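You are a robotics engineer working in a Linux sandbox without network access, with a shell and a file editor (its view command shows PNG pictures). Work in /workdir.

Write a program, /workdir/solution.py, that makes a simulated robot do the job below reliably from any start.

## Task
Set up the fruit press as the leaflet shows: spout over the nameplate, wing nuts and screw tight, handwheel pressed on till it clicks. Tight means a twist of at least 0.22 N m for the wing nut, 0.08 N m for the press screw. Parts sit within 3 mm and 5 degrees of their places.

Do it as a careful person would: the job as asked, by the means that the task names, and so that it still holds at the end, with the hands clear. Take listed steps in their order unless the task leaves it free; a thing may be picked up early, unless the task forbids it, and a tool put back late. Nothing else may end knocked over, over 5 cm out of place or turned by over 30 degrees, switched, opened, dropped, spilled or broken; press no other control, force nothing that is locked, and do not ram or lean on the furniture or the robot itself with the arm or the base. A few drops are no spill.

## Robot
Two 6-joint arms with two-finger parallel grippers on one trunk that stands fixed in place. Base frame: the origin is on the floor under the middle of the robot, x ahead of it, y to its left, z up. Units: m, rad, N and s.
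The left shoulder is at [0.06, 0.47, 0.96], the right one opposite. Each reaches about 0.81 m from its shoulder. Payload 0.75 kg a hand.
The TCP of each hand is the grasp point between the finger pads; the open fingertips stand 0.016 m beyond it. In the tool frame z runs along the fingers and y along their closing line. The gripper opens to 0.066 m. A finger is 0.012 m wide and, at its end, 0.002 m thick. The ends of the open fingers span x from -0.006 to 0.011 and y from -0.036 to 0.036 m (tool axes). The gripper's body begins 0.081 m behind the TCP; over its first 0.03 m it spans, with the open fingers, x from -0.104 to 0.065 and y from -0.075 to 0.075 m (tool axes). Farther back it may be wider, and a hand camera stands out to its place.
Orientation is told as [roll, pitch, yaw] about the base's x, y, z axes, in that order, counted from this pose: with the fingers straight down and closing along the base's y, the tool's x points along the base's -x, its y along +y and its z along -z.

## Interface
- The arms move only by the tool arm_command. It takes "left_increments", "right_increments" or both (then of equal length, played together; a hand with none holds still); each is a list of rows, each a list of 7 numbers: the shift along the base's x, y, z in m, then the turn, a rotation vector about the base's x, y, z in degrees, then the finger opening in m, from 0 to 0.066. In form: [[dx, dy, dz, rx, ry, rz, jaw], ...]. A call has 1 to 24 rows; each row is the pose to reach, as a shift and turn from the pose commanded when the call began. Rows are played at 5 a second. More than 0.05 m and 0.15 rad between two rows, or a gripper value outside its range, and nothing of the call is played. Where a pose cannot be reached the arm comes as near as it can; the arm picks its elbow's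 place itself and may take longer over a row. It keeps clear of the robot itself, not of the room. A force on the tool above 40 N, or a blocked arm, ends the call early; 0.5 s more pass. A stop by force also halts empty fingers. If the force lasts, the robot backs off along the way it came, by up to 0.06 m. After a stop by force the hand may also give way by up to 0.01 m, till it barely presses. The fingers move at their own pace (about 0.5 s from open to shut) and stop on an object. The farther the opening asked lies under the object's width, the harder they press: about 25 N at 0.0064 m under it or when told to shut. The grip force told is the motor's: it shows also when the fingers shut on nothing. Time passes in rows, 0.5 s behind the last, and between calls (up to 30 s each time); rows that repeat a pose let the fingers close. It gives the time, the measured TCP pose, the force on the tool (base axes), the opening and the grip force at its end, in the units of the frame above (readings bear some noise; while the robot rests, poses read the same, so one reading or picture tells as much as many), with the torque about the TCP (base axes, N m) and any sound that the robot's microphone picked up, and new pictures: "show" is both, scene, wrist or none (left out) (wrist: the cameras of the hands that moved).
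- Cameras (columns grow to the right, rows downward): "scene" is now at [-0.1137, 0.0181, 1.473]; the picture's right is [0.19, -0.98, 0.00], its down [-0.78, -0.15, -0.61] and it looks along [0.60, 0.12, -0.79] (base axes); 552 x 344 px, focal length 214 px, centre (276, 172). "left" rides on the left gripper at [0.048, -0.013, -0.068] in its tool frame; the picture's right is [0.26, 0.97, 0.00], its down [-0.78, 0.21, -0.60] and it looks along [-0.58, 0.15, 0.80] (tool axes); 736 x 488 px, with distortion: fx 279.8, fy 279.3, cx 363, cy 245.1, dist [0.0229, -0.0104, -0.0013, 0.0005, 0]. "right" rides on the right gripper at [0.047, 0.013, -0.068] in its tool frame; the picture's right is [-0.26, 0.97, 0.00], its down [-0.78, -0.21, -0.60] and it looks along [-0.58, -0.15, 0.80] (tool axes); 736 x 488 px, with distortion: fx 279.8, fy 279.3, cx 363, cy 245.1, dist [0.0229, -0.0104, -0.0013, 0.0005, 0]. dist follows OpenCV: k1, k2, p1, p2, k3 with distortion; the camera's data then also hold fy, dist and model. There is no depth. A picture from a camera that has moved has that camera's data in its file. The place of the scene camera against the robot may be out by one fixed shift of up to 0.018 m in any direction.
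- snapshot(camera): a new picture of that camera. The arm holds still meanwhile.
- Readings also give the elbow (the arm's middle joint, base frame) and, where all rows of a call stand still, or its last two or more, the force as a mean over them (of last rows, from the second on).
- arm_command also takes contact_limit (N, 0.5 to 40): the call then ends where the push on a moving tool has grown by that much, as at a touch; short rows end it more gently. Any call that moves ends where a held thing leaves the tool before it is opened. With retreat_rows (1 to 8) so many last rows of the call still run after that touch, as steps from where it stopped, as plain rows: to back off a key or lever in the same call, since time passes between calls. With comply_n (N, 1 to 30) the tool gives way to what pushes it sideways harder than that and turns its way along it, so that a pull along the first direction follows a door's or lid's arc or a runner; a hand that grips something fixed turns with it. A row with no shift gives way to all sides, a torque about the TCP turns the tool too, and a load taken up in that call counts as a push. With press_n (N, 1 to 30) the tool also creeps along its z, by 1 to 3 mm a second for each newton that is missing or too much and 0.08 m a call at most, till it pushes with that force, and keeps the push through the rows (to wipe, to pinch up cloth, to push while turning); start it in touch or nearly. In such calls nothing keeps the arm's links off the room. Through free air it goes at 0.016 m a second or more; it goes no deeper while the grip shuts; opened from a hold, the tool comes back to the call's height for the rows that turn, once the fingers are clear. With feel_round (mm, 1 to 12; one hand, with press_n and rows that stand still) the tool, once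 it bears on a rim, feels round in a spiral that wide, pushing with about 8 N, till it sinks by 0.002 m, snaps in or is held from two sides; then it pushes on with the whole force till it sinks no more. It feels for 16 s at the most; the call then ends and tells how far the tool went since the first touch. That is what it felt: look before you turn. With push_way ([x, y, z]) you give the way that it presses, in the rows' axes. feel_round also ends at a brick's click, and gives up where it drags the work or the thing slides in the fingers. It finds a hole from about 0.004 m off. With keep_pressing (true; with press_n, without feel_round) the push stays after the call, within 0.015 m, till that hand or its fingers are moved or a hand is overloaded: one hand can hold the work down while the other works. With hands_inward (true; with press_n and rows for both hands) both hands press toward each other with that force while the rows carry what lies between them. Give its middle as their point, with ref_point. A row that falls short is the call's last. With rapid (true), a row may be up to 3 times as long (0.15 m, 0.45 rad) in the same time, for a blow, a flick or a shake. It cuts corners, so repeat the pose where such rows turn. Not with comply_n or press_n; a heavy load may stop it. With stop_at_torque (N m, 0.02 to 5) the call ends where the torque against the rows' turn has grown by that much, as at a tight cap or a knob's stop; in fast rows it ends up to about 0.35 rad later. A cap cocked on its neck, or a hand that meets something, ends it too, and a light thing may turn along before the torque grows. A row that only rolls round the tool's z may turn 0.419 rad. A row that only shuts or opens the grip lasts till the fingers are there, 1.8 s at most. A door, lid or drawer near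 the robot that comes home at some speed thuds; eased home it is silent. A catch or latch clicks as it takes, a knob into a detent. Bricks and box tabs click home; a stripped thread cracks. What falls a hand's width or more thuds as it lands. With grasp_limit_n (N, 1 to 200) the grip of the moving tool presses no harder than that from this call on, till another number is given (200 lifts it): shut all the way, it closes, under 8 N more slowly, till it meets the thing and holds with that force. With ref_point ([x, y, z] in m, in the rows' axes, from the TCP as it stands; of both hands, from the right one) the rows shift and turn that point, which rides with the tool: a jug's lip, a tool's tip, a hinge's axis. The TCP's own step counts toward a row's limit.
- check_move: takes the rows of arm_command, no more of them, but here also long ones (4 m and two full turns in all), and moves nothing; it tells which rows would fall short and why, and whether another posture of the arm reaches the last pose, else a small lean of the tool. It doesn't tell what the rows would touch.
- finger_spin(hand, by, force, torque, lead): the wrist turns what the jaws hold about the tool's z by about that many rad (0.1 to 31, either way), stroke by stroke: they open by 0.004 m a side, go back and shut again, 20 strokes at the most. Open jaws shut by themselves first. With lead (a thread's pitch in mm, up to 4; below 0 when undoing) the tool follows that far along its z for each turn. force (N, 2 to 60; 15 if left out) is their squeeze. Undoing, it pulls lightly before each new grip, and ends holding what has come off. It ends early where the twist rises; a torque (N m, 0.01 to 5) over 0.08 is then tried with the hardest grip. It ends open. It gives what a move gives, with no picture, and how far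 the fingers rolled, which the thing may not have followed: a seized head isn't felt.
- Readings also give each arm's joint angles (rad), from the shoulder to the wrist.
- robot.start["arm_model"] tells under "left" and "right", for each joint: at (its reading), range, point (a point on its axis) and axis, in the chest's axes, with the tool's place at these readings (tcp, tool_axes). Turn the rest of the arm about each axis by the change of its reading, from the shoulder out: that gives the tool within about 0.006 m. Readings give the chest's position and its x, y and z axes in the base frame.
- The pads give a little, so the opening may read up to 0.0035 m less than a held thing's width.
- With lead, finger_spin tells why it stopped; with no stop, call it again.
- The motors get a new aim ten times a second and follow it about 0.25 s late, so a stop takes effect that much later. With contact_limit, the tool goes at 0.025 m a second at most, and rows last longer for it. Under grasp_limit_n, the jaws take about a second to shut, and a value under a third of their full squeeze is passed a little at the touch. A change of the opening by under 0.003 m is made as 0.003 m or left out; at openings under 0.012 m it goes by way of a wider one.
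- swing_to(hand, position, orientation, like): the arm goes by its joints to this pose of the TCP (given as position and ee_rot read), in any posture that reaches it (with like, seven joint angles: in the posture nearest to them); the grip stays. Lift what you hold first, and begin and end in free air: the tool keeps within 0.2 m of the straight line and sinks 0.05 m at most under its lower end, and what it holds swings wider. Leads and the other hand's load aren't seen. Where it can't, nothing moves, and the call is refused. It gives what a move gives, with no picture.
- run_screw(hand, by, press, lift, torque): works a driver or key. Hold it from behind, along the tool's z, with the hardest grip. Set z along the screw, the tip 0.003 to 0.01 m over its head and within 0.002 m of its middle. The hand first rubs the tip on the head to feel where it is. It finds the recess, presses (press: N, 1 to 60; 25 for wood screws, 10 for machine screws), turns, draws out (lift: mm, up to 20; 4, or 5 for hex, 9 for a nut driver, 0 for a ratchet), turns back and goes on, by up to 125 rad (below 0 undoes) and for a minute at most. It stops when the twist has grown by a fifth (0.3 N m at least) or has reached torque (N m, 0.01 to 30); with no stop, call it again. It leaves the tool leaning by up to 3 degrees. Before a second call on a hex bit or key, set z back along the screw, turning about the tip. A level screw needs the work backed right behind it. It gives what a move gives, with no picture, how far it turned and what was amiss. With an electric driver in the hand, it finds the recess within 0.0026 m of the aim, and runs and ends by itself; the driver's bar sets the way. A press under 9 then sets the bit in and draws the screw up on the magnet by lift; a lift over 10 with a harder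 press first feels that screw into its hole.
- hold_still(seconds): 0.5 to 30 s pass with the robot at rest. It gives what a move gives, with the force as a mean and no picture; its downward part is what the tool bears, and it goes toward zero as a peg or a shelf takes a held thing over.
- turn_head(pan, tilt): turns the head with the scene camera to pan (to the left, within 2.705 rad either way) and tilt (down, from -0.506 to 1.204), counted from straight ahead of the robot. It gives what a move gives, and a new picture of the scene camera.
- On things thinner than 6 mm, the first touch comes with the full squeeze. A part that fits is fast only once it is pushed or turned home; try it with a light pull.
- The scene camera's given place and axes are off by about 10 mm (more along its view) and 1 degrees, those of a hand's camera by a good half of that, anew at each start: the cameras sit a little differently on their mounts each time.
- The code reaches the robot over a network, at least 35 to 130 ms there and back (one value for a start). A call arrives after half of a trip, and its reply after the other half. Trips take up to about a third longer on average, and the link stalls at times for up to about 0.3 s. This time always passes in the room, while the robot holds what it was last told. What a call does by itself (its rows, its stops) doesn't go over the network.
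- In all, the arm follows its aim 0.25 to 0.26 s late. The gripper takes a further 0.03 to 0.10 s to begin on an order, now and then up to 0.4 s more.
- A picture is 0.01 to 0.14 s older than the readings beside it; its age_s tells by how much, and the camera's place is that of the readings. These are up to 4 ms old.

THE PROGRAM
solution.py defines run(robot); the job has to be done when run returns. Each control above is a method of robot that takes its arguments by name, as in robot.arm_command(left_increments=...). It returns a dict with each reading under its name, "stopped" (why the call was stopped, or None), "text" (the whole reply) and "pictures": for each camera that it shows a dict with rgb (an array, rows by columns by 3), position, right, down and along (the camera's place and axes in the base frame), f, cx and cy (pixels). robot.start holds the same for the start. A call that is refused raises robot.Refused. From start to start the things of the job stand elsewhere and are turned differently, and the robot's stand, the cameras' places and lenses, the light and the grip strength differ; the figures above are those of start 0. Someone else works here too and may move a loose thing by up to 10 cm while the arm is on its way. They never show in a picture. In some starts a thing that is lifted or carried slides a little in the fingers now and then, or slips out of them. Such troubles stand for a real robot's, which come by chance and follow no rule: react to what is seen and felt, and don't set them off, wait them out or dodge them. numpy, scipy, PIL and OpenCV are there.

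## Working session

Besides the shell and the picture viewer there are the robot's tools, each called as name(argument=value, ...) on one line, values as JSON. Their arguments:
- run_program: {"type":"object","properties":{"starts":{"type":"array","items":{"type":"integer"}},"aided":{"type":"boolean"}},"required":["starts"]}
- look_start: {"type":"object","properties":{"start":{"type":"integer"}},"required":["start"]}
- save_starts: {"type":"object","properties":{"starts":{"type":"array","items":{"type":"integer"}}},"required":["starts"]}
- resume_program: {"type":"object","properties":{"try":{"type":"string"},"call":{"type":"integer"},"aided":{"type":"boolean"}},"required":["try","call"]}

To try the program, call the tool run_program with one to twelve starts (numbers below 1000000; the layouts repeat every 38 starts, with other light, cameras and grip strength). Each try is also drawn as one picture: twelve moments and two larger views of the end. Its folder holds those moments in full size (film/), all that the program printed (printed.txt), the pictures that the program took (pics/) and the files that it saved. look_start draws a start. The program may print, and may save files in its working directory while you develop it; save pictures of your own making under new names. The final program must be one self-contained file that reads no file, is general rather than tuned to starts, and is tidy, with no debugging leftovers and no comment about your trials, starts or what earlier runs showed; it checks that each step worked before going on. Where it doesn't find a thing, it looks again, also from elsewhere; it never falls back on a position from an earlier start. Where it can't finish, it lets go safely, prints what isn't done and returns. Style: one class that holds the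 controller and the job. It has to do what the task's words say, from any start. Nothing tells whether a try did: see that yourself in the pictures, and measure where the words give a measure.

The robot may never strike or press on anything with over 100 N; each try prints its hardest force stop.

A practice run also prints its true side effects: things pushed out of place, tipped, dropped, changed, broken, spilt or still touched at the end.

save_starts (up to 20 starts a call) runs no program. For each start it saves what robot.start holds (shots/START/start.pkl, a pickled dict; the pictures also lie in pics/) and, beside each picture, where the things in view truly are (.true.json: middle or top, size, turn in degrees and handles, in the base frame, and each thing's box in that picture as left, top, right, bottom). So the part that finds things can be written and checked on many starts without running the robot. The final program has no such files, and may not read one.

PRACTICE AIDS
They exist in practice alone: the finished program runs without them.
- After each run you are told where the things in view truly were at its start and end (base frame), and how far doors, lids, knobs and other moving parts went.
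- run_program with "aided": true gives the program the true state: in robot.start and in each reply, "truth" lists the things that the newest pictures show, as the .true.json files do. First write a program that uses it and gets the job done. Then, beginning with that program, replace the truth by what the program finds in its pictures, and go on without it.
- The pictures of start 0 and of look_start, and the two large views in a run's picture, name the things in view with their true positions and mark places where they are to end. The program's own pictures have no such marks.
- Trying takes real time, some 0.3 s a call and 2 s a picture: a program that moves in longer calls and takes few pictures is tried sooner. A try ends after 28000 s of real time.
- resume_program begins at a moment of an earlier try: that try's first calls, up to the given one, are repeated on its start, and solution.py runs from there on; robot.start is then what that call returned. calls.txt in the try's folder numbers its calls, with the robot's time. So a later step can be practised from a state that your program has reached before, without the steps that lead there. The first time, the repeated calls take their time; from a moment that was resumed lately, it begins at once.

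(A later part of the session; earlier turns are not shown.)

```bash
cd /workdir; cat src/e_find.py
```

```text
    # ------------------------------------------------------------ finding things

    def tinted(self, hand, view, name):
        """Spots over the table where the picture has the tint of a part, the likeliest first."""
        spec, back = PARTS[name], inverse(self.tool(hand) @ self.seat(hand))
        spots = np.dstack([*SEARCH_GRID, np.full(SEARCH_GRID[0].shape, TABLE + 0.6 * min(spec.height, 0.05))])
        seen = apply(back, spots)
        pixels, shown = project(view, seen), in_sight(view, seen) & (np.linalg.norm(seen, axis=2) < 0.55)
        colours = sample(cv2.GaussianBlur(view.rgb, (0, 0), 1.2), pixels)
        table = colours[shown & (colours.mean(2) > 0.7 * view.rgb.mean())]
        if len(table) < 100:
            return []
        view.table = np.median(table, 0)
        r, g, b = np.moveaxis(colours / view.table, 2, 0)
        total = r + g + b + 0.1
        tints = np.dstack([np.log(total / 3), (r - g) / total, (g - b) / total])
        like = shown * np.exp(-0.5 * (((tints - spec.tint) / (0.4, 0.025 + 0.15 * spec.tint[1], 0.03)) ** 2).sum(2))
        if name == "screw":
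            busy = cv2.GaussianBlur(np.linalg.norm(view.grain, axis=2), (0, 0), 5)
            like *= 2 * sample(busy - np.linalg.norm(cv2.GaussianBlur(view.grain, (0, 0), 5), axis=2), pixels)
        like = cv2.GaussianBlur(like, (0, 0), 0.45 * np.sqrt(spec.area) / SEARCH_STEP)
        peaks = (like == cv2.dilate(like, np.ones((7, 7)))) & (like > 0.04)
        spots = spots[peaks][np.argsort(-like[peaks])]
        for shape, pose in self.screens(hand, name):
            local = inverse(pose) @ back
            spots = spots[~hidden(shape, apply(local, spots), inverse(pose)[:3, 3], 0.004 * (name != "base") - 0.001)]
        return spots

    def guesses(self, hand, view, name, spots):
        """Poses on the table, near these spots, in which a part matches the picture; the best first."""
        spec, camera, found = PARTS[name], self.tool(hand) @ self.seat(hand), []
        fingers, blurred = self.screens(hand, name)[:1], Record(**vars(view))
        blurred.grain = cv2.GaussianBlur(suited(view, name).grain, (0, 0), 0.6 + 10 * spec.radius)
        for spot in spots:
            slide = int((0.012 + 0.35 * spec.radius) * view.focal[0] / np.linalg.norm(spot - camera[:3, 3]))
            tried = [best_shift(blurred, spec.shape, inverse(camera) @ at(*spot[:2], TABLE, yaw) @ spec.rest, slide, fingers)
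                     for yaw in np.arange(0, max(spec.period, 0.01), min(0.012 / spec.radius, 0.3))]
            for pose, match in sorted(tried, key=lambda option: -option[1])[:2]:
                flat = camera @ pose @ inverse(spec.rest)
                ray = flat[:3, 3] - camera[:3, 3]
                found.append((match, at(*camera[:3, 3] + ray * (TABLE - camera[2, 3]) / ray[2], yaw_of(flat)) @ spec.rest))
        return [pose for match, pose in sorted(found, key=lambda option: -option[0])]

    def lay_flat(self, name, pose, doubt):
        """Takes a part to lie on the table, about in this pose."""
        rest = PARTS[name].rest
        pose = pose @ inverse(rest)
        doubts = [doubt, doubt, 0.0004, 0.003, 0.003, 15 * doubt]
        self.note(name, at(*pose[:2, 3], TABLE, yaw_of(pose)) @ rest, doubts, rest)

    def glint(self, hand, view, pose):
        """How far the screw at this pose in the camera shows light and shade, with plain table all round it."""
        angle = np.arange(40) * PI / 20
        around = apply(pose @ inverse(LYING), np.c_[0.052 * np.cos(angle), 0.034 * np.sin(angle), 0 * angle])
        shown = in_sight(view, around)
        for shape, place in self.screens(hand, "screw"):
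            shown &= ~hidden(shape, apply(inverse(place), around), inverse(place)[:3, 3], 0.004)
        pixels = project(view, around)[None]
        colour = np.log((sample(cv2.GaussianBlur(view.rgb, (0, 0), 2), pixels)[0] + 1) / view.table)
        calm = sample(cv2.GaussianBlur(view.slope, (0, 0), 2), pixels)[0] < 1.5 + 2 * np.percentile(view.slope, 25)
        plain = shown & calm & (np.abs(colour.mean(1)) < 0.4) & (np.ptp(colour, axis=1) < 0.12)
        body = np.mgrid[0:0.001, -0.004:0.0041:0.002, 0:0.064:0.002].reshape(3, -1).T
        dark, light = np.percentile(sample(view.tones, project(view, apply(pose, body))[None])[0, :, 0], [5, 95])
        return min(1, plain.sum() / max(0.7 * shown.sum(), 6)) * min(1, (light - dark) / (0.55 * view.table.mean()))

    def search(self, hand, view, name, centre=UP, radius=np.inf):
        """Looks for a part that lies anywhere on the table, or within a radius.  A doubtful find is kept as a hint,
        and counts once a close look from elsewhere bears it out."""
        spec, best, camera = PARTS[name], Record(quality=0.0), self.tool(hand) @ self.seat(hand)
        spots = [spot for spot in self.tinted(hand, view, name) if np.hypot(*(spot - centre)[:2]) < radius]
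        before = dict(self.where), self.spread.copy()
        for pose in self.guesses(hand, view, name, spots[:2 if spec.radius > 0.06 else 6])[:5]:
            self.lay_flat(name, pose, 0.005)
            fit = self.match(hand, view, name, False)
            fit.start, fit.quality = pose, (fit.score + fit.likeness) * min(1, fit.share / (0.45 if name == "base" else 0.8))
            fit.quality *= self.glint(hand, view, fit.pose) if name == "screw" else 1.0
            best = max(best, fit, key=lambda option: option.quality)
        self.where, self.spread = before
        self.log('search', hand, name, round(best.quality, 2), best.start[:2, 3].round(3) if best.quality else '')
        if best.quality < 0.6 * spec.sure:
            return False
        find = Record(name=name, quality=best.quality, spot=(camera @ best.pose)[:3, 3], eye=camera[:3, 3])
        borne_out = np.linalg.norm(best.pose[:3, 3]) < 0.35 and any(
            hint.name == name and hint.quality > 0.85 * spec.sure and np.linalg.norm(hint.spot - find.spot) < 0.008
            and np.linalg.norm(hint.eye - find.eye) > 0.04 for hint in self.hints)
        if best.quality < spec.sure * (0.85 if borne_out else 1.0):
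            self.hints.append(find)
            return False
        self.lay_flat(name, best.start, 0.005)
        self.learn(self.expect(hand, name), best)
        self.lost.pop(name, None)
        return True

    def missing(self):
        carried = [load.name for load in self.held.values() if load]
        return [name for name in PARTS if name not in self.where and name not in carried]

    def scan(self, hand):
        """Takes a picture, checks the known parts in it and looks for the others."""
        view = self.picture(hand)
        for name in [name for name in PARTS if name in self.where]:
            fit = self.sight(hand, view, name, 0.68)
            if name == "base" and fit.good and not self.fitted:
                self.votes += self.nameplate_vote(hand, view, fit)
        for name in self.missing():
            self.search(hand, view, name)
        return view

    def look_at(self, hand, spot, reach, turn, lean, spin=0.0):
        """Goes where the camera shows a spot from about this side; tells whether it could."""
        for more in (0.0, 0.2, 0.4, 0.6):
            pose = self.viewpoint(hand, spot, reach, self.bearing(hand, spot) + turn, lean + more, spin)
            if leeway(self.angles_for(hand, pose)) > 0 and self.headroom(pose, OPEN) > 0.03:
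                if self.clearance(pose, OPEN, self.obstacles()) > 0.025:
                    self.stand_by(hand)
                    self.jaw[hand] = OPEN
                    self.travel(hand, pose)
                    return True
        return False

    def look_for(self, name, spot, reach):
        """Looks at a spot from several sides, till the part is found."""
        spot = np.array([*spot[:2], TABLE + 0.01])
        for turn, lean in ((0.0, 0.15), (0.8, 0.35), (-0.8, 0.35)):
            if name not in self.where and self.look_at(self.nearest(spot), spot, reach, turn, lean):
                self.scan(self.nearest(spot))

    def overview(self, whole):
        """Passes over the table with both hands; unless the whole is asked for, only while something is missing."""
        for hand, side in zip(HANDS, (1, -1)):
            for x, y, lean in OVERVIEW:
                if whole or self.missing():
                    self.stand_by(hand)
                    self.jaw[hand] = OPEN
                    self.travel(hand, pointing((x, side * y, 1.05), -0.26 * side, lean))
                    self.scan(hand)

    def follow_hints(self):
        """Takes a closer look at the doubtful finds of the parts that are still missing."""
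        for name in self.missing():
            seen = []
            for hint in sorted((hint for hint in self.hints if hint.name == name), key=lambda hint: -hint.quality):
                among = hint.spot[0] < min([0.3] + [pose[0, 3] for pose in self.where.values()]) + 0.44
                if among and len(seen) < 3 and all(np.linalg.norm(hint.spot - spot) > 0.05 for spot in seen):
                    seen.append(hint.spot)
                    self.look_for(name, hint.spot, 0.24 + PARTS[name].radius)
        self.hints = []

    def lose(self, name, spot):
        self.where.pop(name, None)
        self.lost[name] = np.array(spot)

    def find_missing(self):
        """Finds what has been moved or dropped: first near where it was, then anywhere."""
        for name, spot in list(self.lost.items()):
            self.look_for(name, spot, 0.3)
        self.follow_hints()
        self.overview(False)
        self.follow_hints()
        need(not self.missing(), "not found: " + ", ".join(self.missing()))

    def survey(self):
        """Finds all parts, and with them calibrates both arms."""
        if not self.where:
            for hand in HANDS:
                self.swing(hand, PARKED[hand])
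            self.overview(True)
        self.find_missing()
        rims = np.vstack([apply(pose, PARTS[name].footprint)[:, :2] for name, pose in self.where.items()])
        low, high = rims.min(0) - 0.03, rims.max(0) + 0.03
        self.table = np.maximum(low, (PLATFORM[0] + 0.01, -1)), np.minimum(high, (low[0] + 0.43, 1))

    def nameplate_vote(self, hand, view, fit):
        """Above zero if the base's side in view bears out that the nameplate is toward the base's -y, else below."""
        side = np.sign(inverse(fit.pose)[1, 3])
        x, z = np.meshgrid(np.arange(-0.11, 0.111, 0.001), np.arange(0.008, 0.021, 0.001))
        face = np.dstack([x, np.full(x.shape, side * 0.0794), z])
        pixels, line_up = project(view, apply(fit.pose, face)), apply(fit.pose, face[6])
        shown = in_sight(view, line_up)
        for shape, pose in self.screens(hand, "base"):
            shown &= ~hidden(shape, apply(inverse(pose), line_up), inverse(pose)[:3, 3], 0.002)
        middle, ends = shown & (np.abs(x[0]) < 0.035), shown & (np.abs(x[0]) > 0.055)
        tall = np.linalg.norm(pixels[0, 110] - pixels[-1, 110])
        squareness = side * unit(inverse(fit.pose)[:3, 3] - face[6, 110])[1]
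        if squareness < 0.15 or middle.sum() < 50 or ends.sum() < 20 or tall < 2:
            return 0.0
        tone = sample(view.tones, pixels)[..., 0].mean(0)
        plainness = np.clip((tone[middle].mean() / np.median(tone[ends]) - 0.89) / 0.08, -1, 1)
        return side * plainness * min(1, squareness / 0.3)

    def face_base(self):
        """Studies the base with both cameras, and turns its frame so that the nameplate is toward its -y."""
        for hand in HANDS:
            base, good = self.where["base"], 0
            middle = apply(base, [0, 0, 0.06])
            across = wrap(yaw_of(base) + PI / 2 - self.bearing(hand, middle), PI)
            face = apply(base, [0, 0.079 * np.sign(np.sin(yaw_of(base) - self.bearing(hand, middle) - across)), 0.02])
            for view in ((face, 0.3, across, 0.3), (middle, 0.25, 0, 0.15), (face, 0.26, across / 2, 0.45),
                         (middle, 0.27, -0.9 * np.sign(across), 0.5), (face, 0.24, across, 0.6), (middle, 0.26, 0, 0.3, 1.5)):
                if (good < 3 or abs(self.votes) < 2) and self.look_at(hand, *view):
                    picture = self.picture(hand)
                    fit = self.sight(hand, picture, "base", 0.68)
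                    good += fit.good
                    self.votes += self.nameplate_vote(hand, picture, fit) if fit.good else 0.0
                    self.log('votes', self.votes)
            need(good >= 2, "the base is not seen well")
        need(abs(self.votes) > 0.9, "the nameplate is not found")
        if self.votes < 0:
            slot, half = self.slots["base"], np.diag([-1.0, -1, 1, -1, -1, 1])
            self.where["base"], self.votes = self.where["base"] @ rot_z(PI), -self.votes
            self.spread[slot, :] = half @ self.spread[slot, :]
            self.spread[:, slot] = self.spread[:, slot] @ half
```

```bash
cd /workdir; cat src/f_skill.py
```

```text
    # ------------------------------------------------------------ taking and setting down

    def alike(self, name, pose, period=None):
        """The poses in which a part looks the same; with a period of 0, all that come of turning it where it lies."""
        period = PARTS[name].period if period is None else period
        return [moved(pose, np.r_[0, 0, 0, 0, 0, turn]) for turn in np.arange(0, 2 * PI - 0.01, period or PI / 12)]

    def press_before(self, name, base):
        """The press on a base at this pose, as it stands when a part's turn has come."""
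        return apply(base, np.vstack([PARTS["base"].shape.cloud] + [BUILT[other] for other in ORDER[:ORDER.index(name)]]))

    def strain(self, hand, pose, rise):
        """How awkward a tool pose is, together with the rise from it; infinite beyond reach."""
        low = self.angles_for(hand, pose)
        joints = leeway(low)
        if joints >= 0:
            joints = min(joints, leeway(self.angles_for(hand, raised(pose, rise))))
        if joints < 0:
            return np.inf
        return PI - tilt_of(pose) + 0.1 * abs(low[5]) + 0.1 * abs(low[3]) + 6 * max(0.2 - joints, 0)

    def holds(self, name, poses, rise, points, among, taking=False):
        """For each hand and grasp, the best of these poses of the part, with what it costs."""
        found = {}
        for hand, index in among:
            way, best = PARTS[name].grasps[index], Record(cost=np.inf)
            grip, jaw = (way.pose, way.opening) if taking else (way.hold, way.release)
            if self.headroom(poses[0] @ grip, jaw, False) < -0.0015:
                continue
            for strain, k in sorted((self.strain(hand, pose @ grip, rise), k) for k, pose in enumerate(poses)):
                if strain >= best.cost:
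                    break
                room = min(self.clearance(raised(poses[k] @ grip, height), jaw, points) for height in (0, 0.015, 0.035))
                cost = strain + max(0.007 - room, 0) / 0.005 + way.drawback
                if room > 0.001 and cost < best.cost and self.headroom(poses[k] @ grip, jaw) > -0.0015:
                    best = found[hand, index] = Record(cost=cost, pose=poses[k])
        return found

    def carry_between(self, name, sources, targets):
        """The cheapest carry with a hand and grasp that suit both ends."""
        carries = [Record(hand=hand, way=PARTS[name].grasps[index], source=sources[hand, index].pose, goal=target.pose,
                          cost=sources[hand, index].cost + target.cost)
                   for (hand, index), target in targets.items() if (hand, index) in sources]
        return min(carries, key=lambda carry: carry.cost, default=Record(cost=np.inf))

    def free_poses(self, name, keep_off):
        """Ways to lay a part on the table, within where things stood at first, and the room it has at each."""
        spec, (low, high) = PARTS[name], self.table
        taken = np.ones(tuple(((high - low) / CELL + 2).astype(int))[::-1], np.uint8)
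        for other, pose in [item for item in self.where.items() if item[0] != name] + [("base", pose) for pose in keep_off]:
            cv2.fillConvexPoly(taken, ((apply(pose, PARTS[other].footprint)[:, :2] - low) / CELL).round().astype(np.int32), 0)
        rooms = cv2.distanceTransform(taken, cv2.DIST_L2, 5).T * CELL
        spots, found = np.mgrid[low[0]:high[0]:0.015, low[1]:high[1]:0.015].reshape(2, -1).T, []
        for yaw in np.arange(0, max(spec.period, 0.1) - 0.01, PI / 8):
            rims = spots[:, None] + apply(rot_z(yaw) @ spec.rest, np.vstack([spec.footprint, np.zeros(3)]))[:, :2]
            inside = ((rims > low) & (rims < high)).all((1, 2)) & ((spots > low + 0.05) & (spots < high - (0, 0.05))).all(1)
            room = rooms[tuple(((rims[inside] - low) / CELL).round().astype(int).T)].min(0)
            found.append(np.c_[spots[inside], np.full(len(room), yaw), room][room > 0.015])
        return np.vstack(found)

    def plan_carry(self, name, goals, rise, keep_off=()):
        """The next carry that takes a part toward one of the goals: straight there, or by way of a spot on the table.
        Without goals it goes to a spot that is clear of the base at the poses to keep off."""
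        spec, points = PARTS[name], self.obstacles(name)
        every = list(itertools.product(HANDS, range(len(spec.grasps))))
        firm = [key for key in every if spec.grasps[key[1]].drawback < 1]
        sources = self.holds(name, self.alike(name, self.where[name]), 0.03, points, every, True)
        targets = self.holds(name, goals, rise, points, firm) if goals else {}
        best = self.carry_between(name, sources, targets)
        best.last = True
        if best.cost < 2.5 or not sources or (goals and not targets):
            return best

        def cheapest(found):
            return {key: found[key].cost for hand in HANDS
                    for key in sorted((key for key in found if key[0] == hand), key=lambda key: found[key].cost)[:5]}

        first = cheapest(sources)
        second = cheapest(targets) or {key: 0.0 for key in firm if spec.grasps[key[1]].lean < 0.01}
        free = self.free_poses(name, keep_off)
        worry = 25 * np.maximum(0.05 - free[:, 3], 0) + 15 * np.maximum(PLATFORM[0] + 0.09 - free[:, 0], 0)
        for costs in (first, second):
            spans = {hand: np.linalg.norm(free[:, :2] - SHOULDER[hand][:2], axis=1) for hand in HANDS}
            worry += np.min([cost + 10 * np.maximum(np.abs(spans[hand] - 0.43) - 0.11, 0) for (hand, _), cost in costs.items()], 0)
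        for _ in range(min(40, len(free))):
            x, y, yaw, _ = free[worry.argmin()]
            worry += 0.7 * (np.hypot(free[:, 0] - x, free[:, 1] - y) < 0.06) * (1 + 9 * (free[:, 2] == yaw))
            alike = self.alike(name, at(x, y, TABLE, yaw) @ spec.rest)
            carry = self.carry_between(name, sources, self.holds(name, alike, 0.03, points, first))
            if carry.cost + 1 < best.cost:
                around = np.vstack([points] + [self.press_before(name, pose) for pose in keep_off[-1:]])
                onward = self.holds(name, alike, 0.03, around, second, True)
                carry.cost += 1 + self.carry_between(name, onward, targets or onward).cost
                carry.last = False
                best = min(best, carry, key=lambda option: option.cost)
        return best

    def inspect(self, hand, name, least=0.55):
        return self.sight(hand, self.picture(hand), name, least)

    def standoff(self, hand, pose, rise):
        """A pose this much higher than the given one, drawn back toward the shoulder if need be."""
        back = unit((SHOULDER[hand] - pose[:3, 3]) * [1, 1, 0])
        options = [at(*(back * k * 0.01 + UP * rise)) @ pose for k in range(8)]
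        return next((option for option in options if leeway(self.angles_for(hand, option)) > 0), options[-1])

    def descend(self, hand, goal, stride=0.015):
        """Lowers the tool to the goal, or till it bears on something; gives how much higher it stopped."""
        for _ in range(20):
            miss = offset(self.tool(hand), goal)
            if -miss[2] < 0.0008:
                break
            down = np.clip(-0.8 * miss[2], 0.0015, stride)
            self.nudge(hand, np.r_[miss[:2], -down, miss[3:]], FINE * [1, 1, 0.3, 1, 1, 1])
            held_up = offset(self.tool(hand), goal)[2] - miss[2] < 0.7 * down
            if self.force(hand)[2] > (6 if held_up else 12):
                break
        return -offset(self.tool(hand), goal)[2]

    def rise(self, hand, height):
        """Lifts the tool, straight up at first."""
        goal = self.standoff(hand, self.tool(hand), height)
        if height > 0.035:
            self.nudge(hand, np.r_[0, 0, 0.025, 0, 0, 0])
        self.nudge(hand, offset(self.tool(hand), goal))

    def check_hold(self, hand, view):
        """Fits the held part, to see how it sits in the fingers; if need be, allows for it having slid."""
        load, best = self.held[hand], Record(score=-1.0)
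        for pose, doubt in [(load.pose, HOLD_DOUBT), (load.pose, 2.5 * HOLD_DOUBT)] + [(pose, 2.5 * HOLD_DOUBT) for pose in load.skewed]:
            if best.score < 0.72:
                slides = np.array([between(pose, step(0.01 * six) @ pose) / 0.01 for six in np.diag(doubt)])
                fit = fit_part(view, load.name, inverse(self.seat(hand)) @ pose, slides.T @ slides, self.screens(hand, load.name))
                best = fit if fit.score > best.score + 0.07 else best
        if best.score > 0.5:
            load.pose = self.seat(hand) @ best.pose
        return best

    def check_neighbours(self, hand, view, name):
        """Finds anew the loose things near a part that do not show where they were."""
        for other in [other for other in self.where if other not in self.fitted + ["base", name]]:
            spot = self.where[other][:3, 3]
            if np.linalg.norm(spot - self.where[name][:3, 3]) < 0.25:
                fit = self.match(hand, view, other)
                if fit.share > 0.7 and fit.score < 0.4:
                    self.search(hand, view, other, spot, 0.14)

    def take(self, carry, name):
        """Picks a part up, or finds that it is gone."""
        hand, way, spec = carry.hand, carry.way, PARTS[name]
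        grip = inverse(self.where[name]) @ carry.source @ way.pose
        self.stand_by(hand)
        self.jaw[hand] = OPEN
        self.travel(hand, self.standoff(hand, self.where[name] @ grip, 0.06))
        view = self.picture(hand)
        if not self.sight(hand, view, name, 0.45).good:
            if not self.search(hand, view, name, self.where[name][:3, 3], 0.14):
                self.lose(name, self.where[name][:3, 3])
            return False
        self.check_neighbours(hand, view, name)
        if self.clearance(self.where[name] @ grip, way.opening, self.obstacles(name)) < -0.002:
            return False
        self.jaw[hand] = way.opening
        top = apply(self.where[name], spec.shape.corners)[:, 2].max()
        above = top + 0.008 - apply(self.where[name] @ grip, [0.004, 0, 0.017])[2]
        self.nudge(hand, offset(self.tool(hand), raised(self.where[name] @ grip, above + 0.008)))
        fit = self.inspect(hand, name, 0.45)
        if fit.count > 40 and fit.score < 0.25:
            self.lose(name, self.where[name][:3, 3])
            return False
        goal = self.where[name] @ grip
        self.settle(hand, raised(goal, above), FAIR, 3)
        need(self.descend(hand, goal) < 0.004, f"the fingers do not get round the {name}")
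        self.settle(hand, goal, FAIR, 2)
        self.set_jaw(hand, 0.0)
        miss = (inverse(self.tool(hand)) @ goal)[:3, 3] * [1, 0, 1]
        poses = [at(*miss) @ inverse(pose) for pose in (way.hold, way.pose)]
        self.held[hand] = Record(name=name, pose=poses[0], skewed=poses[1:] * way.skewed, release=way.release, source=carry.source)
        seated = self.on_press(name)
        del self.where[name]
        need(self.width(hand) > EMPTY, f"the {name} is not between the fingers")
        self.rise(hand, max(0.035, seated * (spec.entry + 0.01)))
        under = PLATFORM[0] + 0.01 - apply(self.tool(hand) @ self.held[hand].pose, spec.shape.corners)[:, 0].min()
        if under > 0:
            self.nudge(hand, np.r_[under, 0, 0, 0, 0, 0])
        return True

    def let_go(self, hand):
        load, self.held[hand] = self.held[hand], None
        self.note(load.name, self.tool(hand) @ load.pose, [0.002, 0.002, 0.002, 0.03, 0.03, 0.03])
        self.set_jaw(hand, load.release)

    def set_down(self, hand, pose):
        """Lays the held part down, feeling for the touch."""
        load = self.held[hand]
        self.check_hold(hand, self.picture(hand))
        self.travel(hand, self.standoff(hand, pose @ inverse(load.pose), 0.04))
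        self.check_hold(hand, self.picture(hand))
        self.descend(hand, raised(pose @ inverse(load.pose), 0.012))
        self.descend(hand, raised(pose @ inverse(load.pose), -0.012), 0.004)
        self.let_go(hand)
        if pose[2, 3] < TABLE + 0.025:
            self.lay_flat(load.name, self.where[load.name], 0.004)
        self.rise(hand, 0.06)
        self.inspect(hand, load.name)

    def fetch(self, name, goals, rise, keep_off=()):
        """Gets a part into the hand that can bring it to one of the goals, and gives that carry.  Without goals it
        lays the part aside."""
        for _ in range(6):
            self.find_missing()
            carry = self.plan_carry(name, goals, rise, keep_off)
            need(carry.cost < np.inf, f"there is no way to carry the {name}")
            if self.take(carry, name):
                if not carry.last:
                    self.set_down(carry.hand, carry.goal)
                if carry.last or not goals:
                    return carry
        need(False, f"the {name} could not be fetched")
```

```bash
cd /workdir; cat src/f_tow.py
```

```text
    # ------------------------------------------------------------ drawing the base within reach

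    def span(self, point, hands=HANDS):
        return min(np.hypot(*(point - SHOULDER[hand])[:2]) for hand in hands)

    def nearest(self, point):
        return min(HANDS, key=lambda hand: self.span(point, [hand]))

    def out_of_reach(self, base):
        """By how much the worst of the studs and the middle is too far for an upright hand."""
        return max(self.span(apply(base, [side, 0, 0])) for side in (-0.1, 0.0, 0.1)) - UPRIGHT_REACH

    def overhang(self, base):
        """By how much the base stands too far to the front."""
        front = base[0, 3] - np.abs(base[0, :2]) @ (0.129, 0.079)
        return max(PLATFORM[0] + 0.015 - front, self.table[0][0] + 0.065 - base[0, 3])

    def next_pull(self, base, goal):
        """The post that has the farther way to go, and the next stretch of that way."""
        ways = {side: apply(goal, [side, 0, 0]) - apply(base, [side, 0, 0]) for side in (-0.1, 0.1)}
        side = max(ways, key=lambda key: (self.span(apply(base, [key, 0, 0])) < 0.73, np.linalg.norm(ways[key])))
        return side, ways[side] * [1, 1, 0] * min(1, 0.07 / (np.linalg.norm(ways[side]) + 1e-9))

    def towed(self, base, side, way):
        """The poses that the base passes as one post is drawn along a way."""
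        poses, count = [base], int(np.linalg.norm(way) / 0.02) + 1
        for _ in range(count):
            turn = side * (poses[-1][:3, 1] @ way) / count / (0.12**2 + side**2)
            poses.append(at(*way / count) @ poses[-1] @ at(side, yaw=turn) @ at(-side))
        return poses[1:]

    def tow_way(self, goal):
        """The poses that the base passes on its way to a goal."""
        poses = [self.where["base"]]
        while len(poses) < 80 and np.linalg.norm(self.next_pull(poses[-1], goal)[1]) > 0.008:
            poses += self.towed(poses[-1], *self.next_pull(poses[-1], goal))
        return poses

    def in_way(self, poses):
        """The things that the base would come near in passing these poses."""
        backs, names = np.array([inverse(pose)[:2] for pose in poses]), []
        for name in [name for name in self.where if name != "base"]:
            rim = backs[..., :3] @ apply(self.where[name], PARTS[name].footprint).T + backs[..., 3:]
            gaps = np.linalg.norm(np.maximum(np.abs(rim) - [[0.129], [0.079]], 0), axis=1).min(1)
            if gaps.min() < min(0.015, gaps[0] - 0.003):
                names.append(name)
        return names

    def boxed_in(self, goal):
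        """The things that could hardly be taken any more from beside a press at the goal."""
        names = []
        for name in ORDER:
            if np.linalg.norm(offset(goal, self.where[name])[:2]) < 0.26:
                poses, every = self.alike(name, self.where[name]), list(itertools.product(HANDS, range(len(PARTS[name].grasps))))
                later = np.vstack([self.obstacles("base", *ORDER[:ORDER.index(name) + 1]), self.press_before(name, goal)])
                before, after = (min([np.inf] + [hold.cost for hold in self.holds(name, poses, 0.03, points, every, True).values()])
                                 for points in (self.obstacles(name), later))
                if after > max(before + 1, 2.5):
                    names.append(name)
        return names

    def plan_tow(self):
        """The place for the base that takes the least work."""
        base, best, options = self.where["base"], Record(cost=np.inf), []
        for x, y, yaw in itertools.product(np.arange(0.28, 0.56, 0.015), np.arange(-0.2, 0.26, 0.015), np.arange(-10, 11) * PI / 18):
            goal = at(x, y, TABLE, yaw_of(base) + yaw)
            if self.overhang(goal) < 0 and self.out_of_reach(goal) < -0.01:
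                ways = [np.linalg.norm(apply(goal, [side, 0, 0]) - apply(base, [side, 0, 0])) for side in (-0.1, 0.1)]
                lopsided = max(self.span(goal[:3, 3], [hand]) - span for hand, span in zip(HANDS, (0.62, 0.58)))
                options.append((0.5 * sum(ways) + 6 * max(lopsided, 0) + 0.1 * goal[0, 0] ** 2, goal))
        for cost, goal in sorted(options, key=lambda option: option[0]):
            if cost > best.cost:
                break
            poses = self.tow_way(goal)
            if np.linalg.norm(offset(poses[-1], goal)[:2]) < 0.01 and max(map(self.overhang, poses)) < 0.012:
                cost += sum({"holder": np.inf, "pan": 0.3}.get(name, 0.15) for name in self.in_way(poses))
                best = min(best, Record(cost=cost, goal=goal), key=lambda option: option.cost)
        need(best.cost < np.inf, "there is no place within reach for the base")
        return best.goal

    def plan_pull(self, side, way):
        """The hand and the tool pose that hold a post best over a stretch."""
        base, options = self.where["base"], []
        cloud = PARTS["base"].shape.cloud
        cloud = cloud[(np.hypot(cloud[:, 0] - side, cloud[:, 1]) > 0.01) | (cloud[:, 2] > 0.13)]
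        loose, end = self.obstacles("base"), self.towed(base, side, way)[-1]
        for hand, height, turn, lean in itertools.product(HANDS, (0.075, 0.1), np.arange(-3, 4) * 0.35, (0.85, 1.0, 1.15, 1.3)):
            spot = apply(base, [side, 0, height])
            pose = pointing(spot, self.bearing(hand, spot) + turn, lean) @ at(-0.002, 0, 0.01)
            stations = (pose @ at(z=-0.06), pose, at(*way) @ pose)
            cost = max(self.strain(hand, station, 0.0) for station in stations) + 0.3 * abs(turn) + 10 * height
            options.append((cost, hand, stations))
        for cost, hand, stations in sorted(options, key=lambda option: option[0]):
            if cost < np.inf and all(
                    min(self.clearance(station, 0.05, np.vstack([loose, apply(place, cloud)])), self.headroom(station, 0.05)) > 0.008
                    for station, place in zip(stations, (base, base, end))):
                return hand, inverse(base) @ stations[1]
        return None, None

    def drag(self, hand, way):
        """Draws what the hand holds along the table, leading the soft arm a little more with each move."""
        goal = at(*way) @ self.tool(hand)
        for _ in range(14):
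            miss, now = offset(self.tool(hand), goal), self.measured(hand)
            left = miss[:3] @ unit(way)
            if left < 0.006 or self.width(hand) < 0.01 or np.linalg.norm(self.force(hand)) > 32:
                break
            miss[:3] -= unit(way) * max(left - 0.02, 0)
            lead = backward(hand, moved(now, miss)) - backward(hand, now)
            self.push(hand, offset(self.aim[hand], forward(hand, backward(hand, self.aim[hand]) + lead)))
        self.push(hand, offset(self.aim[hand], self.resting(hand, backward(hand, self.measured(hand)))))

    def pull(self, side, way):
        """Takes the base by a post, draws that along a way, and sees where the base has got to."""
        hand, grip = self.plan_pull(side, way)
        need(hand, "there is no way to hold a post of the base")
        self.stand_by(hand)
        self.jaw[hand] = 0.05
        self.travel(hand, self.where["base"] @ grip @ at(z=-0.06))
        view = self.picture(hand)
        need(self.sight(hand, view, "base").good, "the base is not where it was")
        self.check_neighbours(hand, view, "base")
        self.settle(hand, self.where["base"] @ grip @ at(z=-0.04), 2 * FAIR, 1)
        self.settle(hand, self.where["base"] @ grip, 2 * FAIR, 2)
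        self.set_jaw(hand, 0.0)
        start = self.tool(hand)
        self.drag(hand, way)
        drawn = offset(start, self.tool(hand))[:3] * [1, 1, 0]
        self.log('PULLED', hand, side, way, drawn, self.width(hand))
        poses = self.towed(self.where["base"], side, drawn)[::-1] + [self.where["base"]]
        self.set_jaw(hand, 0.05)
        self.nudge(hand, offset(self.tool(hand), self.tool(hand) @ at(z=-0.06)))
        need(self.sight_among(hand, self.picture(hand), "base", poses, [0.008, 0.01, 0.0005, 0.002, 0.002, 0.08]),
             "the base is not where it should have got to")

    def tow(self):
        """Clears the way and draws the empty base to where upright hands reach all of it."""
        self.find_missing()
        goal = self.where["base"]
        if self.out_of_reach(goal) > 0 or self.overhang(goal) > 0.01:
            goal = self.plan_tow()
        self.log('TOW', mm(offset(self.where['base'], goal)))
        for name in self.boxed_in(goal):
            self.fetch(name, [], 0, self.tow_way(goal))
        for _ in range(25):
            self.find_missing()
            side, way = self.next_pull(self.where["base"], goal)
            if self.out_of_reach(self.where["base"]) < 0 and np.linalg.norm(way) < 0.025:
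                return
            poses = self.tow_way(goal)
            for name in self.in_way(poses)[:1]:
                need(name != "holder", "the holder stands in the base's way")
                self.fetch(name, [], 0, poses)
                break
            else:
                self.pull(side, way)
        need(False, "the base does not get within reach")
```

```bash
cd /workdir; cat src/g_job.py; cat dev/core.py
```

```text
    # ------------------------------------------------------------ the steps of the job

    def place_of(self, name):
        """Where a part belongs on the press."""
        place = self.where["base"] @ at(self.studs.get(name, 0.0), 0, PARTS[name].seat)
        if name in MATES:
            mate, height, share = MATES[name]
            place[:2, 3] += share * (apply(self.where[mate], [0, 0, height]) - place[:3, 3])[:2]
        return place

    def look_round(self, hand, names):
        """Takes a picture, to see how the load is held and where these parts are; gives their fits."""
        view = self.picture(hand)
        if self.held[hand]:
            need(self.check_hold(hand, view).score > 0.4, f"the {self.held[hand].name} is not held as it should be")
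        return [self.sight(hand, view, name) for name in names]

    def guides(self, name):
        """The parts that show the way to a part's place."""
        mates = [MATES[name][0]] if name in MATES else []
        return ["base"] + [other for other in ("pan", "beam") if other in self.fitted + mates and other not in mates][-1:] + mates

    def press(self, hand, force, rows, **options):
        """Pushes straight down with a force."""
        self.call("arm_command", **{hand + "_increments": [[0.0] * 6 + [float(self.jaw[hand])]] * rows},
                  press_n=force, push_way=[0.0, 0.0, -1.0], **options)
        self.lose_aim(hand)

    def bring(self, name):
        """Fetches a part; gives the hand that holds it and the turn that it is to have in its place."""
        spec, taken = PARTS[name], [self.studs[other] for other in self.fitted if other in self.studs]
        studs = [stud for stud in STUDS if stud not in taken] if name.startswith("nut") else [0.0]
        period = 0 if name in THREADS else spec.period
        goals = [pose for stud in studs for pose in self.alike(name, self.where["base"] @ at(stud, 0, spec.seat + spec.proud), period)]
        carry = self.fetch(name, goals, spec.entry - spec.proud + 0.012)
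        goal = inverse(self.where["base"]) @ carry.goal
        if name.startswith("nut"):
            self.studs[name] = min(studs, key=lambda stud: abs(stud - goal[0, 3]))
        return carry.hand, rot_z(yaw_of(goal) - (wrap(yaw_of(goal), period) if period else 0))

    def lower(self, hand, name, turn):
        """Lines the held part up over its place and lowers it, feeling round where it catches."""
        def goal(height):
            return raised(self.place_of(name) @ turn @ inverse(self.held[hand].pose), height)

        spec, scores = PARTS[name], []
        self.look_round(hand, [])
        self.travel(hand, self.standoff(hand, goal(0), spec.entry + 0.03))
        for height in (0.014, 0.004):
            scores += [fit.score for fit in self.look_round(hand, self.guides(name)) if fit.count]
            need(max(scores, default=1) > 0.4, "the press is not where it was")
            self.descend(hand, goal(spec.entry + height))
        self.settle(hand, goal(spec.entry + 0.004))
        for _ in range(3):
            self.descend(hand, goal(max(spec.proud, spec.entry - 0.012)), 0.005)
            if self.force(hand)[2] < 6 and self.descend(hand, goal(spec.proud + 0.004), 0.01) < 0.003:
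                self.descend(hand, goal(-0.002), 0.005)
            self.look_round(hand, [])
            if offset(goal(spec.proud), self.tool(hand))[2] < 0.0035:
                return
            self.press(hand, 8, 2, feel_round=4)
            self.loosen(0.002)
            self.look_round(hand, self.guides(name))
        need(False, f"the {name} does not go into its place")

    def seated(self, hand, name, proud):
        """Looks whether a part sits in its place, at most so proud; in doubt, from other sides too."""
        seen, spot = False, self.where[name][:3, 3]
        for turn in (None, 0.0, 0.7, -0.7):
            if turn is not None and not self.look_at(hand, spot, 0.2, turn, 0.3):
                continue
            fit = self.look_round(hand, self.guides(name) + [name])[-1]
            if fit.good and fit.count >= 25:
                seen, miss, tilt = True, between(self.place_of(name), self.where[name]), tilt_of(self.where[name])
                yaw = wrap(miss[5], PARTS[name].period) if name in ("pan", "beam") else 0.0
                self.log('SEATED', name, mm(miss), np.degrees(tilt))
                if np.hypot(*miss[:2]) < 0.0027 and miss[2] < proud + 0.0027 and max(tilt, abs(yaw)) < 0.075:
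                    return True
        if not seen:
            self.lose(name, spot)
        return False

    def put_on(self, name):
        """Puts a part in its place, and checks it there."""
        proud = 0.0 if name == "bag" else 1.3 * PARTS[name].proud
        if not (self.on_press(name) and self.seated(self.nearest(self.where[name][:3, 3]), name, proud)):
            hand, turn = self.bring(name)
            self.clicked = False
            self.lower(hand, name, turn)
            self.let_go(hand)
            self.rise(hand, 0.06)
            self.loosen(0.0005)
            need(self.seated(hand, name, proud), f"the {name} does not sit in its place")
        self.fitted.append(name)

    def twist(self, hand):
        """The torque that resists a clockwise roll of the downward tool."""
        return self.reading[hand + "_ft_torque"][2]

    def upright_grip(self, hand, name, wrist):
        """The tool straight above a nut or the screw and flat on its sides, with the wrist near this angle."""
        thread = THREADS[name]
        spot = apply(self.where[name], [0, 0, thread.height])
        tips = max(spot[2], self.where["beam"][2, 3] + thread.floor)
        pose = pointing((*spot[:2], tips + 0.017), yaw_of(self.where[name]) + thread.turn)
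        return pose @ rot_z(round((wrist - self.angles_for(hand, pose)[5]) / thread.flats) * thread.flats)

    def stroke(self, hand, thread, proud):
        """Rolls the wrist on to the end of its range, or till the torque is there: slowly near the seat, and by small
        steps for a while after any resistance."""
        wary, near = 0, self.joints(hand)[5] + (proud - 0.0012) / thread.pitch * 2 * PI
        for _ in range(120):
            left, free = np.array([HIGHEST[5] - 0.35, near]) - self.joints(hand)[5]
            wary = 10 if self.twist(hand) > 0.14 else wary - 1
            if self.twist(hand) >= thread.torque or left < (-0.3 if wary > 0 else 0.05):
                return
            if wary > 0:
                self.play(hand, [self.aim[hand] @ rot_z(0.03)] * 3)
                self.log('more', self.twist(hand), self.joints(hand)[5], backward(hand, self.aim[hand])[5])
            elif not self.roll(hand, min(left, max(free, thread.creep)), 0.14 if free > 0.5 else 0.05, stop_at_torque=0.12):
                wary = 4

    def sight_turned(self, hand, name, turned):
        """Looks at a nut or the screw after a stroke, which it may have followed only in part."""
        thread, view = THREADS[name], self.picture(hand)
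        self.loosen(0.0003)
        self.sight(hand, view, "beam")
        pose = self.where[name] @ at(z=-thread.pitch * turned / (2 * PI), yaw=-turned)
        poses = [pose @ rot_z(slip) for slip in np.arange(0, thread.flats, 0.09)]
        need(self.sight_among(hand, view, name, poses, [0.001] * 3 + [0.02, 0.02, 0.12]), f"the {name} is not on its thread")
        return (inverse(self.where["beam"]) @ self.where[name])[2, 3] - PARTS[name].seat + PARTS["beam"].seat

    def tighten(self, name):
        """Turns a nut or the screw down, stroke by stroke, till it is in its seat and takes the torque."""
        hand, thread, turned = self.nearest(self.where[name][:3, 3]), THREADS[name], 0.0
        first = LOWEST[5] + 0.1 + thread.flats / 2
        self.stand_by(hand)
        self.jaw[hand] = 0.054
        self.travel(hand, self.standoff(hand, self.upright_grip(hand, name, first), 0.045))
        self.look_round(hand, ["base"])
        proud = self.sight_turned(hand, name, 0.0)
        self.settle(hand, raised(self.upright_grip(hand, name, self.joints(hand)[5]), 0.025), FAIR, 2)
        self.descend(hand, self.upright_grip(hand, name, self.joints(hand)[5]))
        for _ in range(30):
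            grip = self.upright_grip(hand, name, self.joints(hand)[5])
            if not self.settle(hand, grip, LOOSE, 3):
                need(self.settle(hand, grip, 2 * LOOSE, 3), f"the hand does not come to rest at the {name}")
            self.set_jaw(hand, 0.0)
            need(self.width(hand) > EMPTY, f"the {name} is not between the fingers")
            start = self.joints(hand)[5]
            self.stroke(hand, thread, proud)
            tight, turned = self.twist(hand) >= thread.torque, self.joints(hand)[5] - start
            self.log('STROKE', round(turned, 2), self.twist(hand), round(proud * 1e3, 1), self.force(hand), self.width(hand))
            self.roll(hand, 0.0, 0.1)
            self.set_jaw(hand, 0.054)
            if not tight:
                self.roll(hand, -((self.joints(hand)[5] - LOWEST[5] - 0.1) // thread.flats) * thread.flats, 0.4)
            proud = self.sight_turned(hand, name, turned)
            if tight:
                self.rise(hand, 0.06)
                need(self.seated(hand, name, 0.0), f"the {name} binds short of its seat")
                return
        need(False, f"the {name} does not get tight")

    def click_home(self):
        """Presses on the handwheel's hub with the shut fingertips, harder and harder, till it clicks."""
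        def goal(height):
            hub = apply(self.where["wheel"], [0, 0, 0.0184 + height])
            return pointing(hub, self.bearing(hand, hub)) @ at(-0.004, 0, -0.017)

        hand = self.nearest(self.where["wheel"][:3, 3])
        if not self.clicked:
            self.stand_by(hand)
            self.travel(hand, self.standoff(hand, goal(0), 0.04))
            need(self.look_round(hand, ["base", "beam", "wheel"])[-1].good, "the handwheel is not where it was")
            self.set_jaw(hand, 0.0)
            self.settle(hand, goal(0.008), FAIR, 4)
            self.descend(hand, goal(-0.003), 0.004)
            for force in (12, 20, 26, 30):
                if not self.clicked:
                    self.press(hand, force, 10)
            for _ in range(8):
                if not self.clicked and self.force(hand)[2] < 35:
                    self.nudge(hand, np.r_[0, 0, -0.005, 0, 0, 0], learn=1.0)
            self.rise(hand, 0.05)
            self.set_jaw(hand, OPEN)
        need(self.clicked, "the handwheel does not click")
        need(self.seated(hand, "wheel", 0.0), "the handwheel does not sit in its place")

    # ------------------------------------------------------------ the whole job

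    def free_hand(self, hand):
        """After a mishap: takes the strain off a hand, and lays its load back or notes it as lost."""
        load = self.held[hand]
        self.push(hand, offset(self.aim[hand], self.resting(hand, backward(hand, self.measured(hand)))))
        if load and self.width(hand) < EMPTY:
            spot, self.held[hand] = (self.tool(hand) @ load.pose)[:3, 3], None
            if load.source[2, 3] > TABLE + 0.025 and np.hypot(*(spot - load.source[:3, 3])[:2]) < 0.01:
                self.note(load.name, load.source, [0.002, 0.002, 0.003, 0.03, 0.03, 0.1])
            else:
                self.lose(load.name, spot)
            load = None
        if not load:
            self.set_jaw(hand, min(self.width(hand) + 0.02, OPEN))
        if self.tool(hand)[2, 3] < 1.0:
            self.rise(hand, max(0.05, PARTS[load.name].entry + 0.01) if load else 0.05)
        if load:
            self.set_down(hand, load.source)

    def find_press(self):
        """Looks whether the base has been shifted, and moves what stands on it along."""
        before = self.where["base"]
        hand, doubt = self.nearest(before[:3, 3]), [0.006, 0.006, 0.0004, 0.002, 0.002, 0.05]
        for turn in (0.0, 0.8, -0.8):
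            if self.look_at(hand, apply(before, [0, 0, 0.06]), 0.33, turn, 0.4):
                view = self.picture(hand)
                if self.sight(hand, view, "base", 0.68).good or self.sight_among(hand, view, "base", [before], doubt):
                    break
                if self.search(hand, view, "base", before[:3, 3], 0.2):
                    self.note("base", min(self.alike("base", self.where["base"]), key=lambda pose: abs(between(before, pose)[5])), doubt)
                    self.sight(hand, view, "base")
                    break
        for name in [name for name in self.fitted if name in self.where]:
            self.note(name, self.where["base"] @ inverse(before) @ self.where[name], [0.001] * 3 + [0.01, 0.01, 0.03])

    def attempt(self, title, action, tries):
        """Tries a step, clearing up after each mishap; tells whether it worked."""
        for count in range(tries):
            try:
                if count:
                    self.clear_up()
                action()
                self.mark(title.split()[-1] + title[0])
                return True
            except (RuntimeError, self.robot.Refused, np.linalg.LinAlgError) as trouble:
                print(f"{title}: {trouble}")
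                self.log('TROUBLE', title, trouble)
        return False

    def clear_up(self):
        for hand in HANDS:
            if self.held[hand] or np.linalg.norm(offset(self.measured(hand), PARKED[hand])[:3]) > 0.08:
                self.free_hand(hand)
        if "base" in self.where:
            self.find_press()

    def withdraw(self):
        """Ends with empty hands, clear of everything."""
        for hand in HANDS:
            if self.held[hand]:
                self.free_hand(hand)
            self.park(hand)

    def steps(self):
        yield "find the parts", self.survey
        yield "draw the base within reach", self.tow
        yield "find the nameplate", self.face_base
        for name in ORDER:
            yield f"put on the {name}", functools.partial(self.put_on, name)
            if name in THREADS:
                yield f"tighten the {name}", functools.partial(self.tighten, name)
        yield "press the handwheel home", self.click_home

    def work(self, skip=0):
        steps = list(self.steps())[skip:]
        while steps and self.attempt(*steps[0], 6):
            steps.pop(0)
        self.attempt("withdraw", self.withdraw, 3)
        print("Not done: " + "; ".join(title for title, _ in steps) if steps else "The fruit press is set up.")


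def run(robot):
    FruitPress(robot).work()
import sys,os;sys.path.insert(0,'/workdir/dev')
from harness import *
import glob
exec(compile(''.join(open(f).read() for f in sorted(glob.glob('/workdir/src/*.py'))),'/workdir/dev/all.py','exec'))
open('/workdir/dev/all.py','w').write(''.join(open(f).read() for f in sorted(glob.glob('/workdir/src/*.py'))))
def pose_of(t):
    T=at(*t['centre'][:2],TABLE,np.radians(t['yaw']))
    if t['name']=='juice pan': T=T@at(0,.015)
    if t['name']=='press screw': T=at(*t['centre'],np.radians(t['yaw']+180))@rot_y(np.radians(79))@at(z=-.032)
    return T
def truth_poses(s):
    from lays import lay
    out={}
    for t in lay(s%38):
        if t['name'] not in NAMES: continue
        n=NAMES[t['name']];n=n if n!='nut' else 'nut2' if 'nut1' in out else 'nut1';T=at(*t['centre'][:2],TABLE,np.radians(t['yaw']))
        if n=='pan': T=T@at(0,.015)
        if n=='screw': T=at(*t['centre'],np.radians(t['yaw']+180))@rot_y(np.radians(79))@at(z=-.032)
        out[n]=T
    return out
def mm(v): return np.round(np.r_[np.asarray(v)[:3]*1e3,np.degrees(np.asarray(v)[3:])],1)
class Dev(FruitPress):
    "keeps overlays of the fits, and checkpoints"
    base_n=0;verbose=True
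    def log(s,*a):
        with open('dev.txt','a') as f: print(s.robot.n+s.base_n,*a,file=f)
    def picture(s,hand):
        v=super().picture(hand);v.n=s.robot.n;v.hand=hand;return v
    def keep(s,hand,view,name,fit):
        px=visible_edges(view,PARTS[name].shape,fit.pose,s.screens(hand,name))[2]
        with open('fits.pkl','ab') as f: pickle.dump((getattr(view,'n',0),hand,name,fit.score,px),f)
    def sight(s,hand,view,name,*a,**k):
        before=offset(s.tool(hand),s.where[name]);f=super().sight(hand,view,name,*a,**k);s.keep(hand,view,name,f)
        f.count and s.log('sight',hand,name,round(f.score,2),f.count,round(f.surprise,1),f.good,mm(offset(s.tool(hand),s.where[name])-before)[:3]);return f
    def check_hold(s,hand,view):
        b=s.held[hand].pose;f=super().check_hold(hand,view);s.keep(hand,view,s.held[hand].name,f)
        s.log('hold',s.held[hand].name,round(f.score,2),f.count,mm(between(b,s.held[hand].pose)),'w',s.width(hand));return f
    def settle(s,hand,goal,*a,**k):
        n=s.robot.n;b=mm(offset(goal,s.tool(hand)));r=super().settle(hand,goal,*a,**k);s.log('settle',r,s.robot.n-n,b,'->',mm(offset(goal,s.tool(hand))));return r
    def descend(s,hand,goal,*a,**k):
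        n=s.robot.n;r=super().descend(hand,goal,*a,**k);s.log('descend',s.robot.n-n,mm(offset(goal,s.tool(hand))),s.force(hand));return r
    def call(s,name,**k):
        r=super().call(name,**k)
        if r.get('stopped') or r.get('heard') or 'out of reach' in r['text']: s.log('STOP',[l[:110] for l in r['text'].split('\n') if not l.startswith(('left_','right_','clock','chest','head','right j','left j'))])
        return r
    def plan_carry(s,name,*a,**k):
        t=time.time();c=super().plan_carry(name,*a,**k)
        if c.cost<np.inf: s.log('PLAN',name,c.hand,'last' if c.last else c.goal[:2,3].round(2),round(c.cost,2),'lean',np.degrees(c.way.lean).round(),'drawback',c.way.drawback,round(time.time()-t,1),'s')
        return c
    def true_note(s,name):
        T=s.reading.get('truth') or [];b=[t for t in T if t['name']=='press base']
        if not b: return ''
        B=pose_of(b[0]);return [(mm(between(B,pose_of({**t,'name':t['name'].replace('press screw','')})))[[0,1,5]].tolist(),t['centre'][2],t['tilt']) for t in T if NAMES.get(t['name'])==name.rstrip('12') and t['centre'][2]>.775]
    def mark(s,tag):
        n=s.robot.n+s.base_n;s.log('MARK',tag,s.reading['clock'],s.true_note(tag[:-1]));pickle.dump({k:v for k,v in s.__dict__.items() if k!='robot'},open(f'state_{tag}.pkl','wb'))
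        open(f'state_{tag}.n','w').write(str(n))
def resume(robot,run,tag,cls=Dev):
    d=glob.glob(f'/workdir/runs/{run}*')[0];s=cls.__new__(cls);s.__dict__.update(pickle.load(open(f'{d}/state_{tag}.pkl','rb')));s.robot=Logger(robot);s.base_n=int(open(f'{d}/state_{tag}.n').read());return s
def fits(run):
    d=glob.glob(f'/workdir/runs/{run}*')[0];out=[]
    with open(d+'/fits.pkl','rb') as f:
        try:
            while 1: out.append(pickle.load(f))
        except EOFError: pass
    return d,out
def show(run,ns,cols=3,scale=.75,box=None,centre=None):
    d,F=fits(run);ims=[]
    for n in ns:
        for f in glob.glob(f'{d}/im{n:04d}_*.png'):
            fs=[x for x in F if x[0]==n];px=np.vstack([x[4] for x in fs]+[np.zeros((0,2))])
            ims.append(overlay(cv2.imread(f)[:,:,::-1],px,scale,box,f'{n} '+' '.join(f'{x[2]}{x[3]:.2f}' for x in fs),centre))
    mosaic(ims,cols=cols)

def hull_of(P):
    c=np.vstack([apply(p,PARTS[n].footprint)[:,:2] for n,p in P.items()]);return np.maximum(c.min(0)-.03,[PLATFORM[0]+.01,-9]),np.minimum(c.max(0)+.03,[c[:,0].min()+.40,9])
def replay(run,tag,cls=None,until=10**9):
    "offline: a program state at a mark, fed with the logged replies"
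    os.chdir('/tmp');r=Replay(run,until);d=r.d;cls=cls or Quiet;s=cls.__new__(cls);s.__dict__.update(pickle.load(open(f'{d}/state_{tag}.pkl','rb')));s.base_n=0;s.robot=r;r.n=int(open(f'{d}/state_{tag}.n').read());return s
class Quiet(Dev):
    def log(s,*a): s.verbose and print(s.robot.n,*a)
    def keep(s,*a): pass
    def mark(s,*a): pass
```

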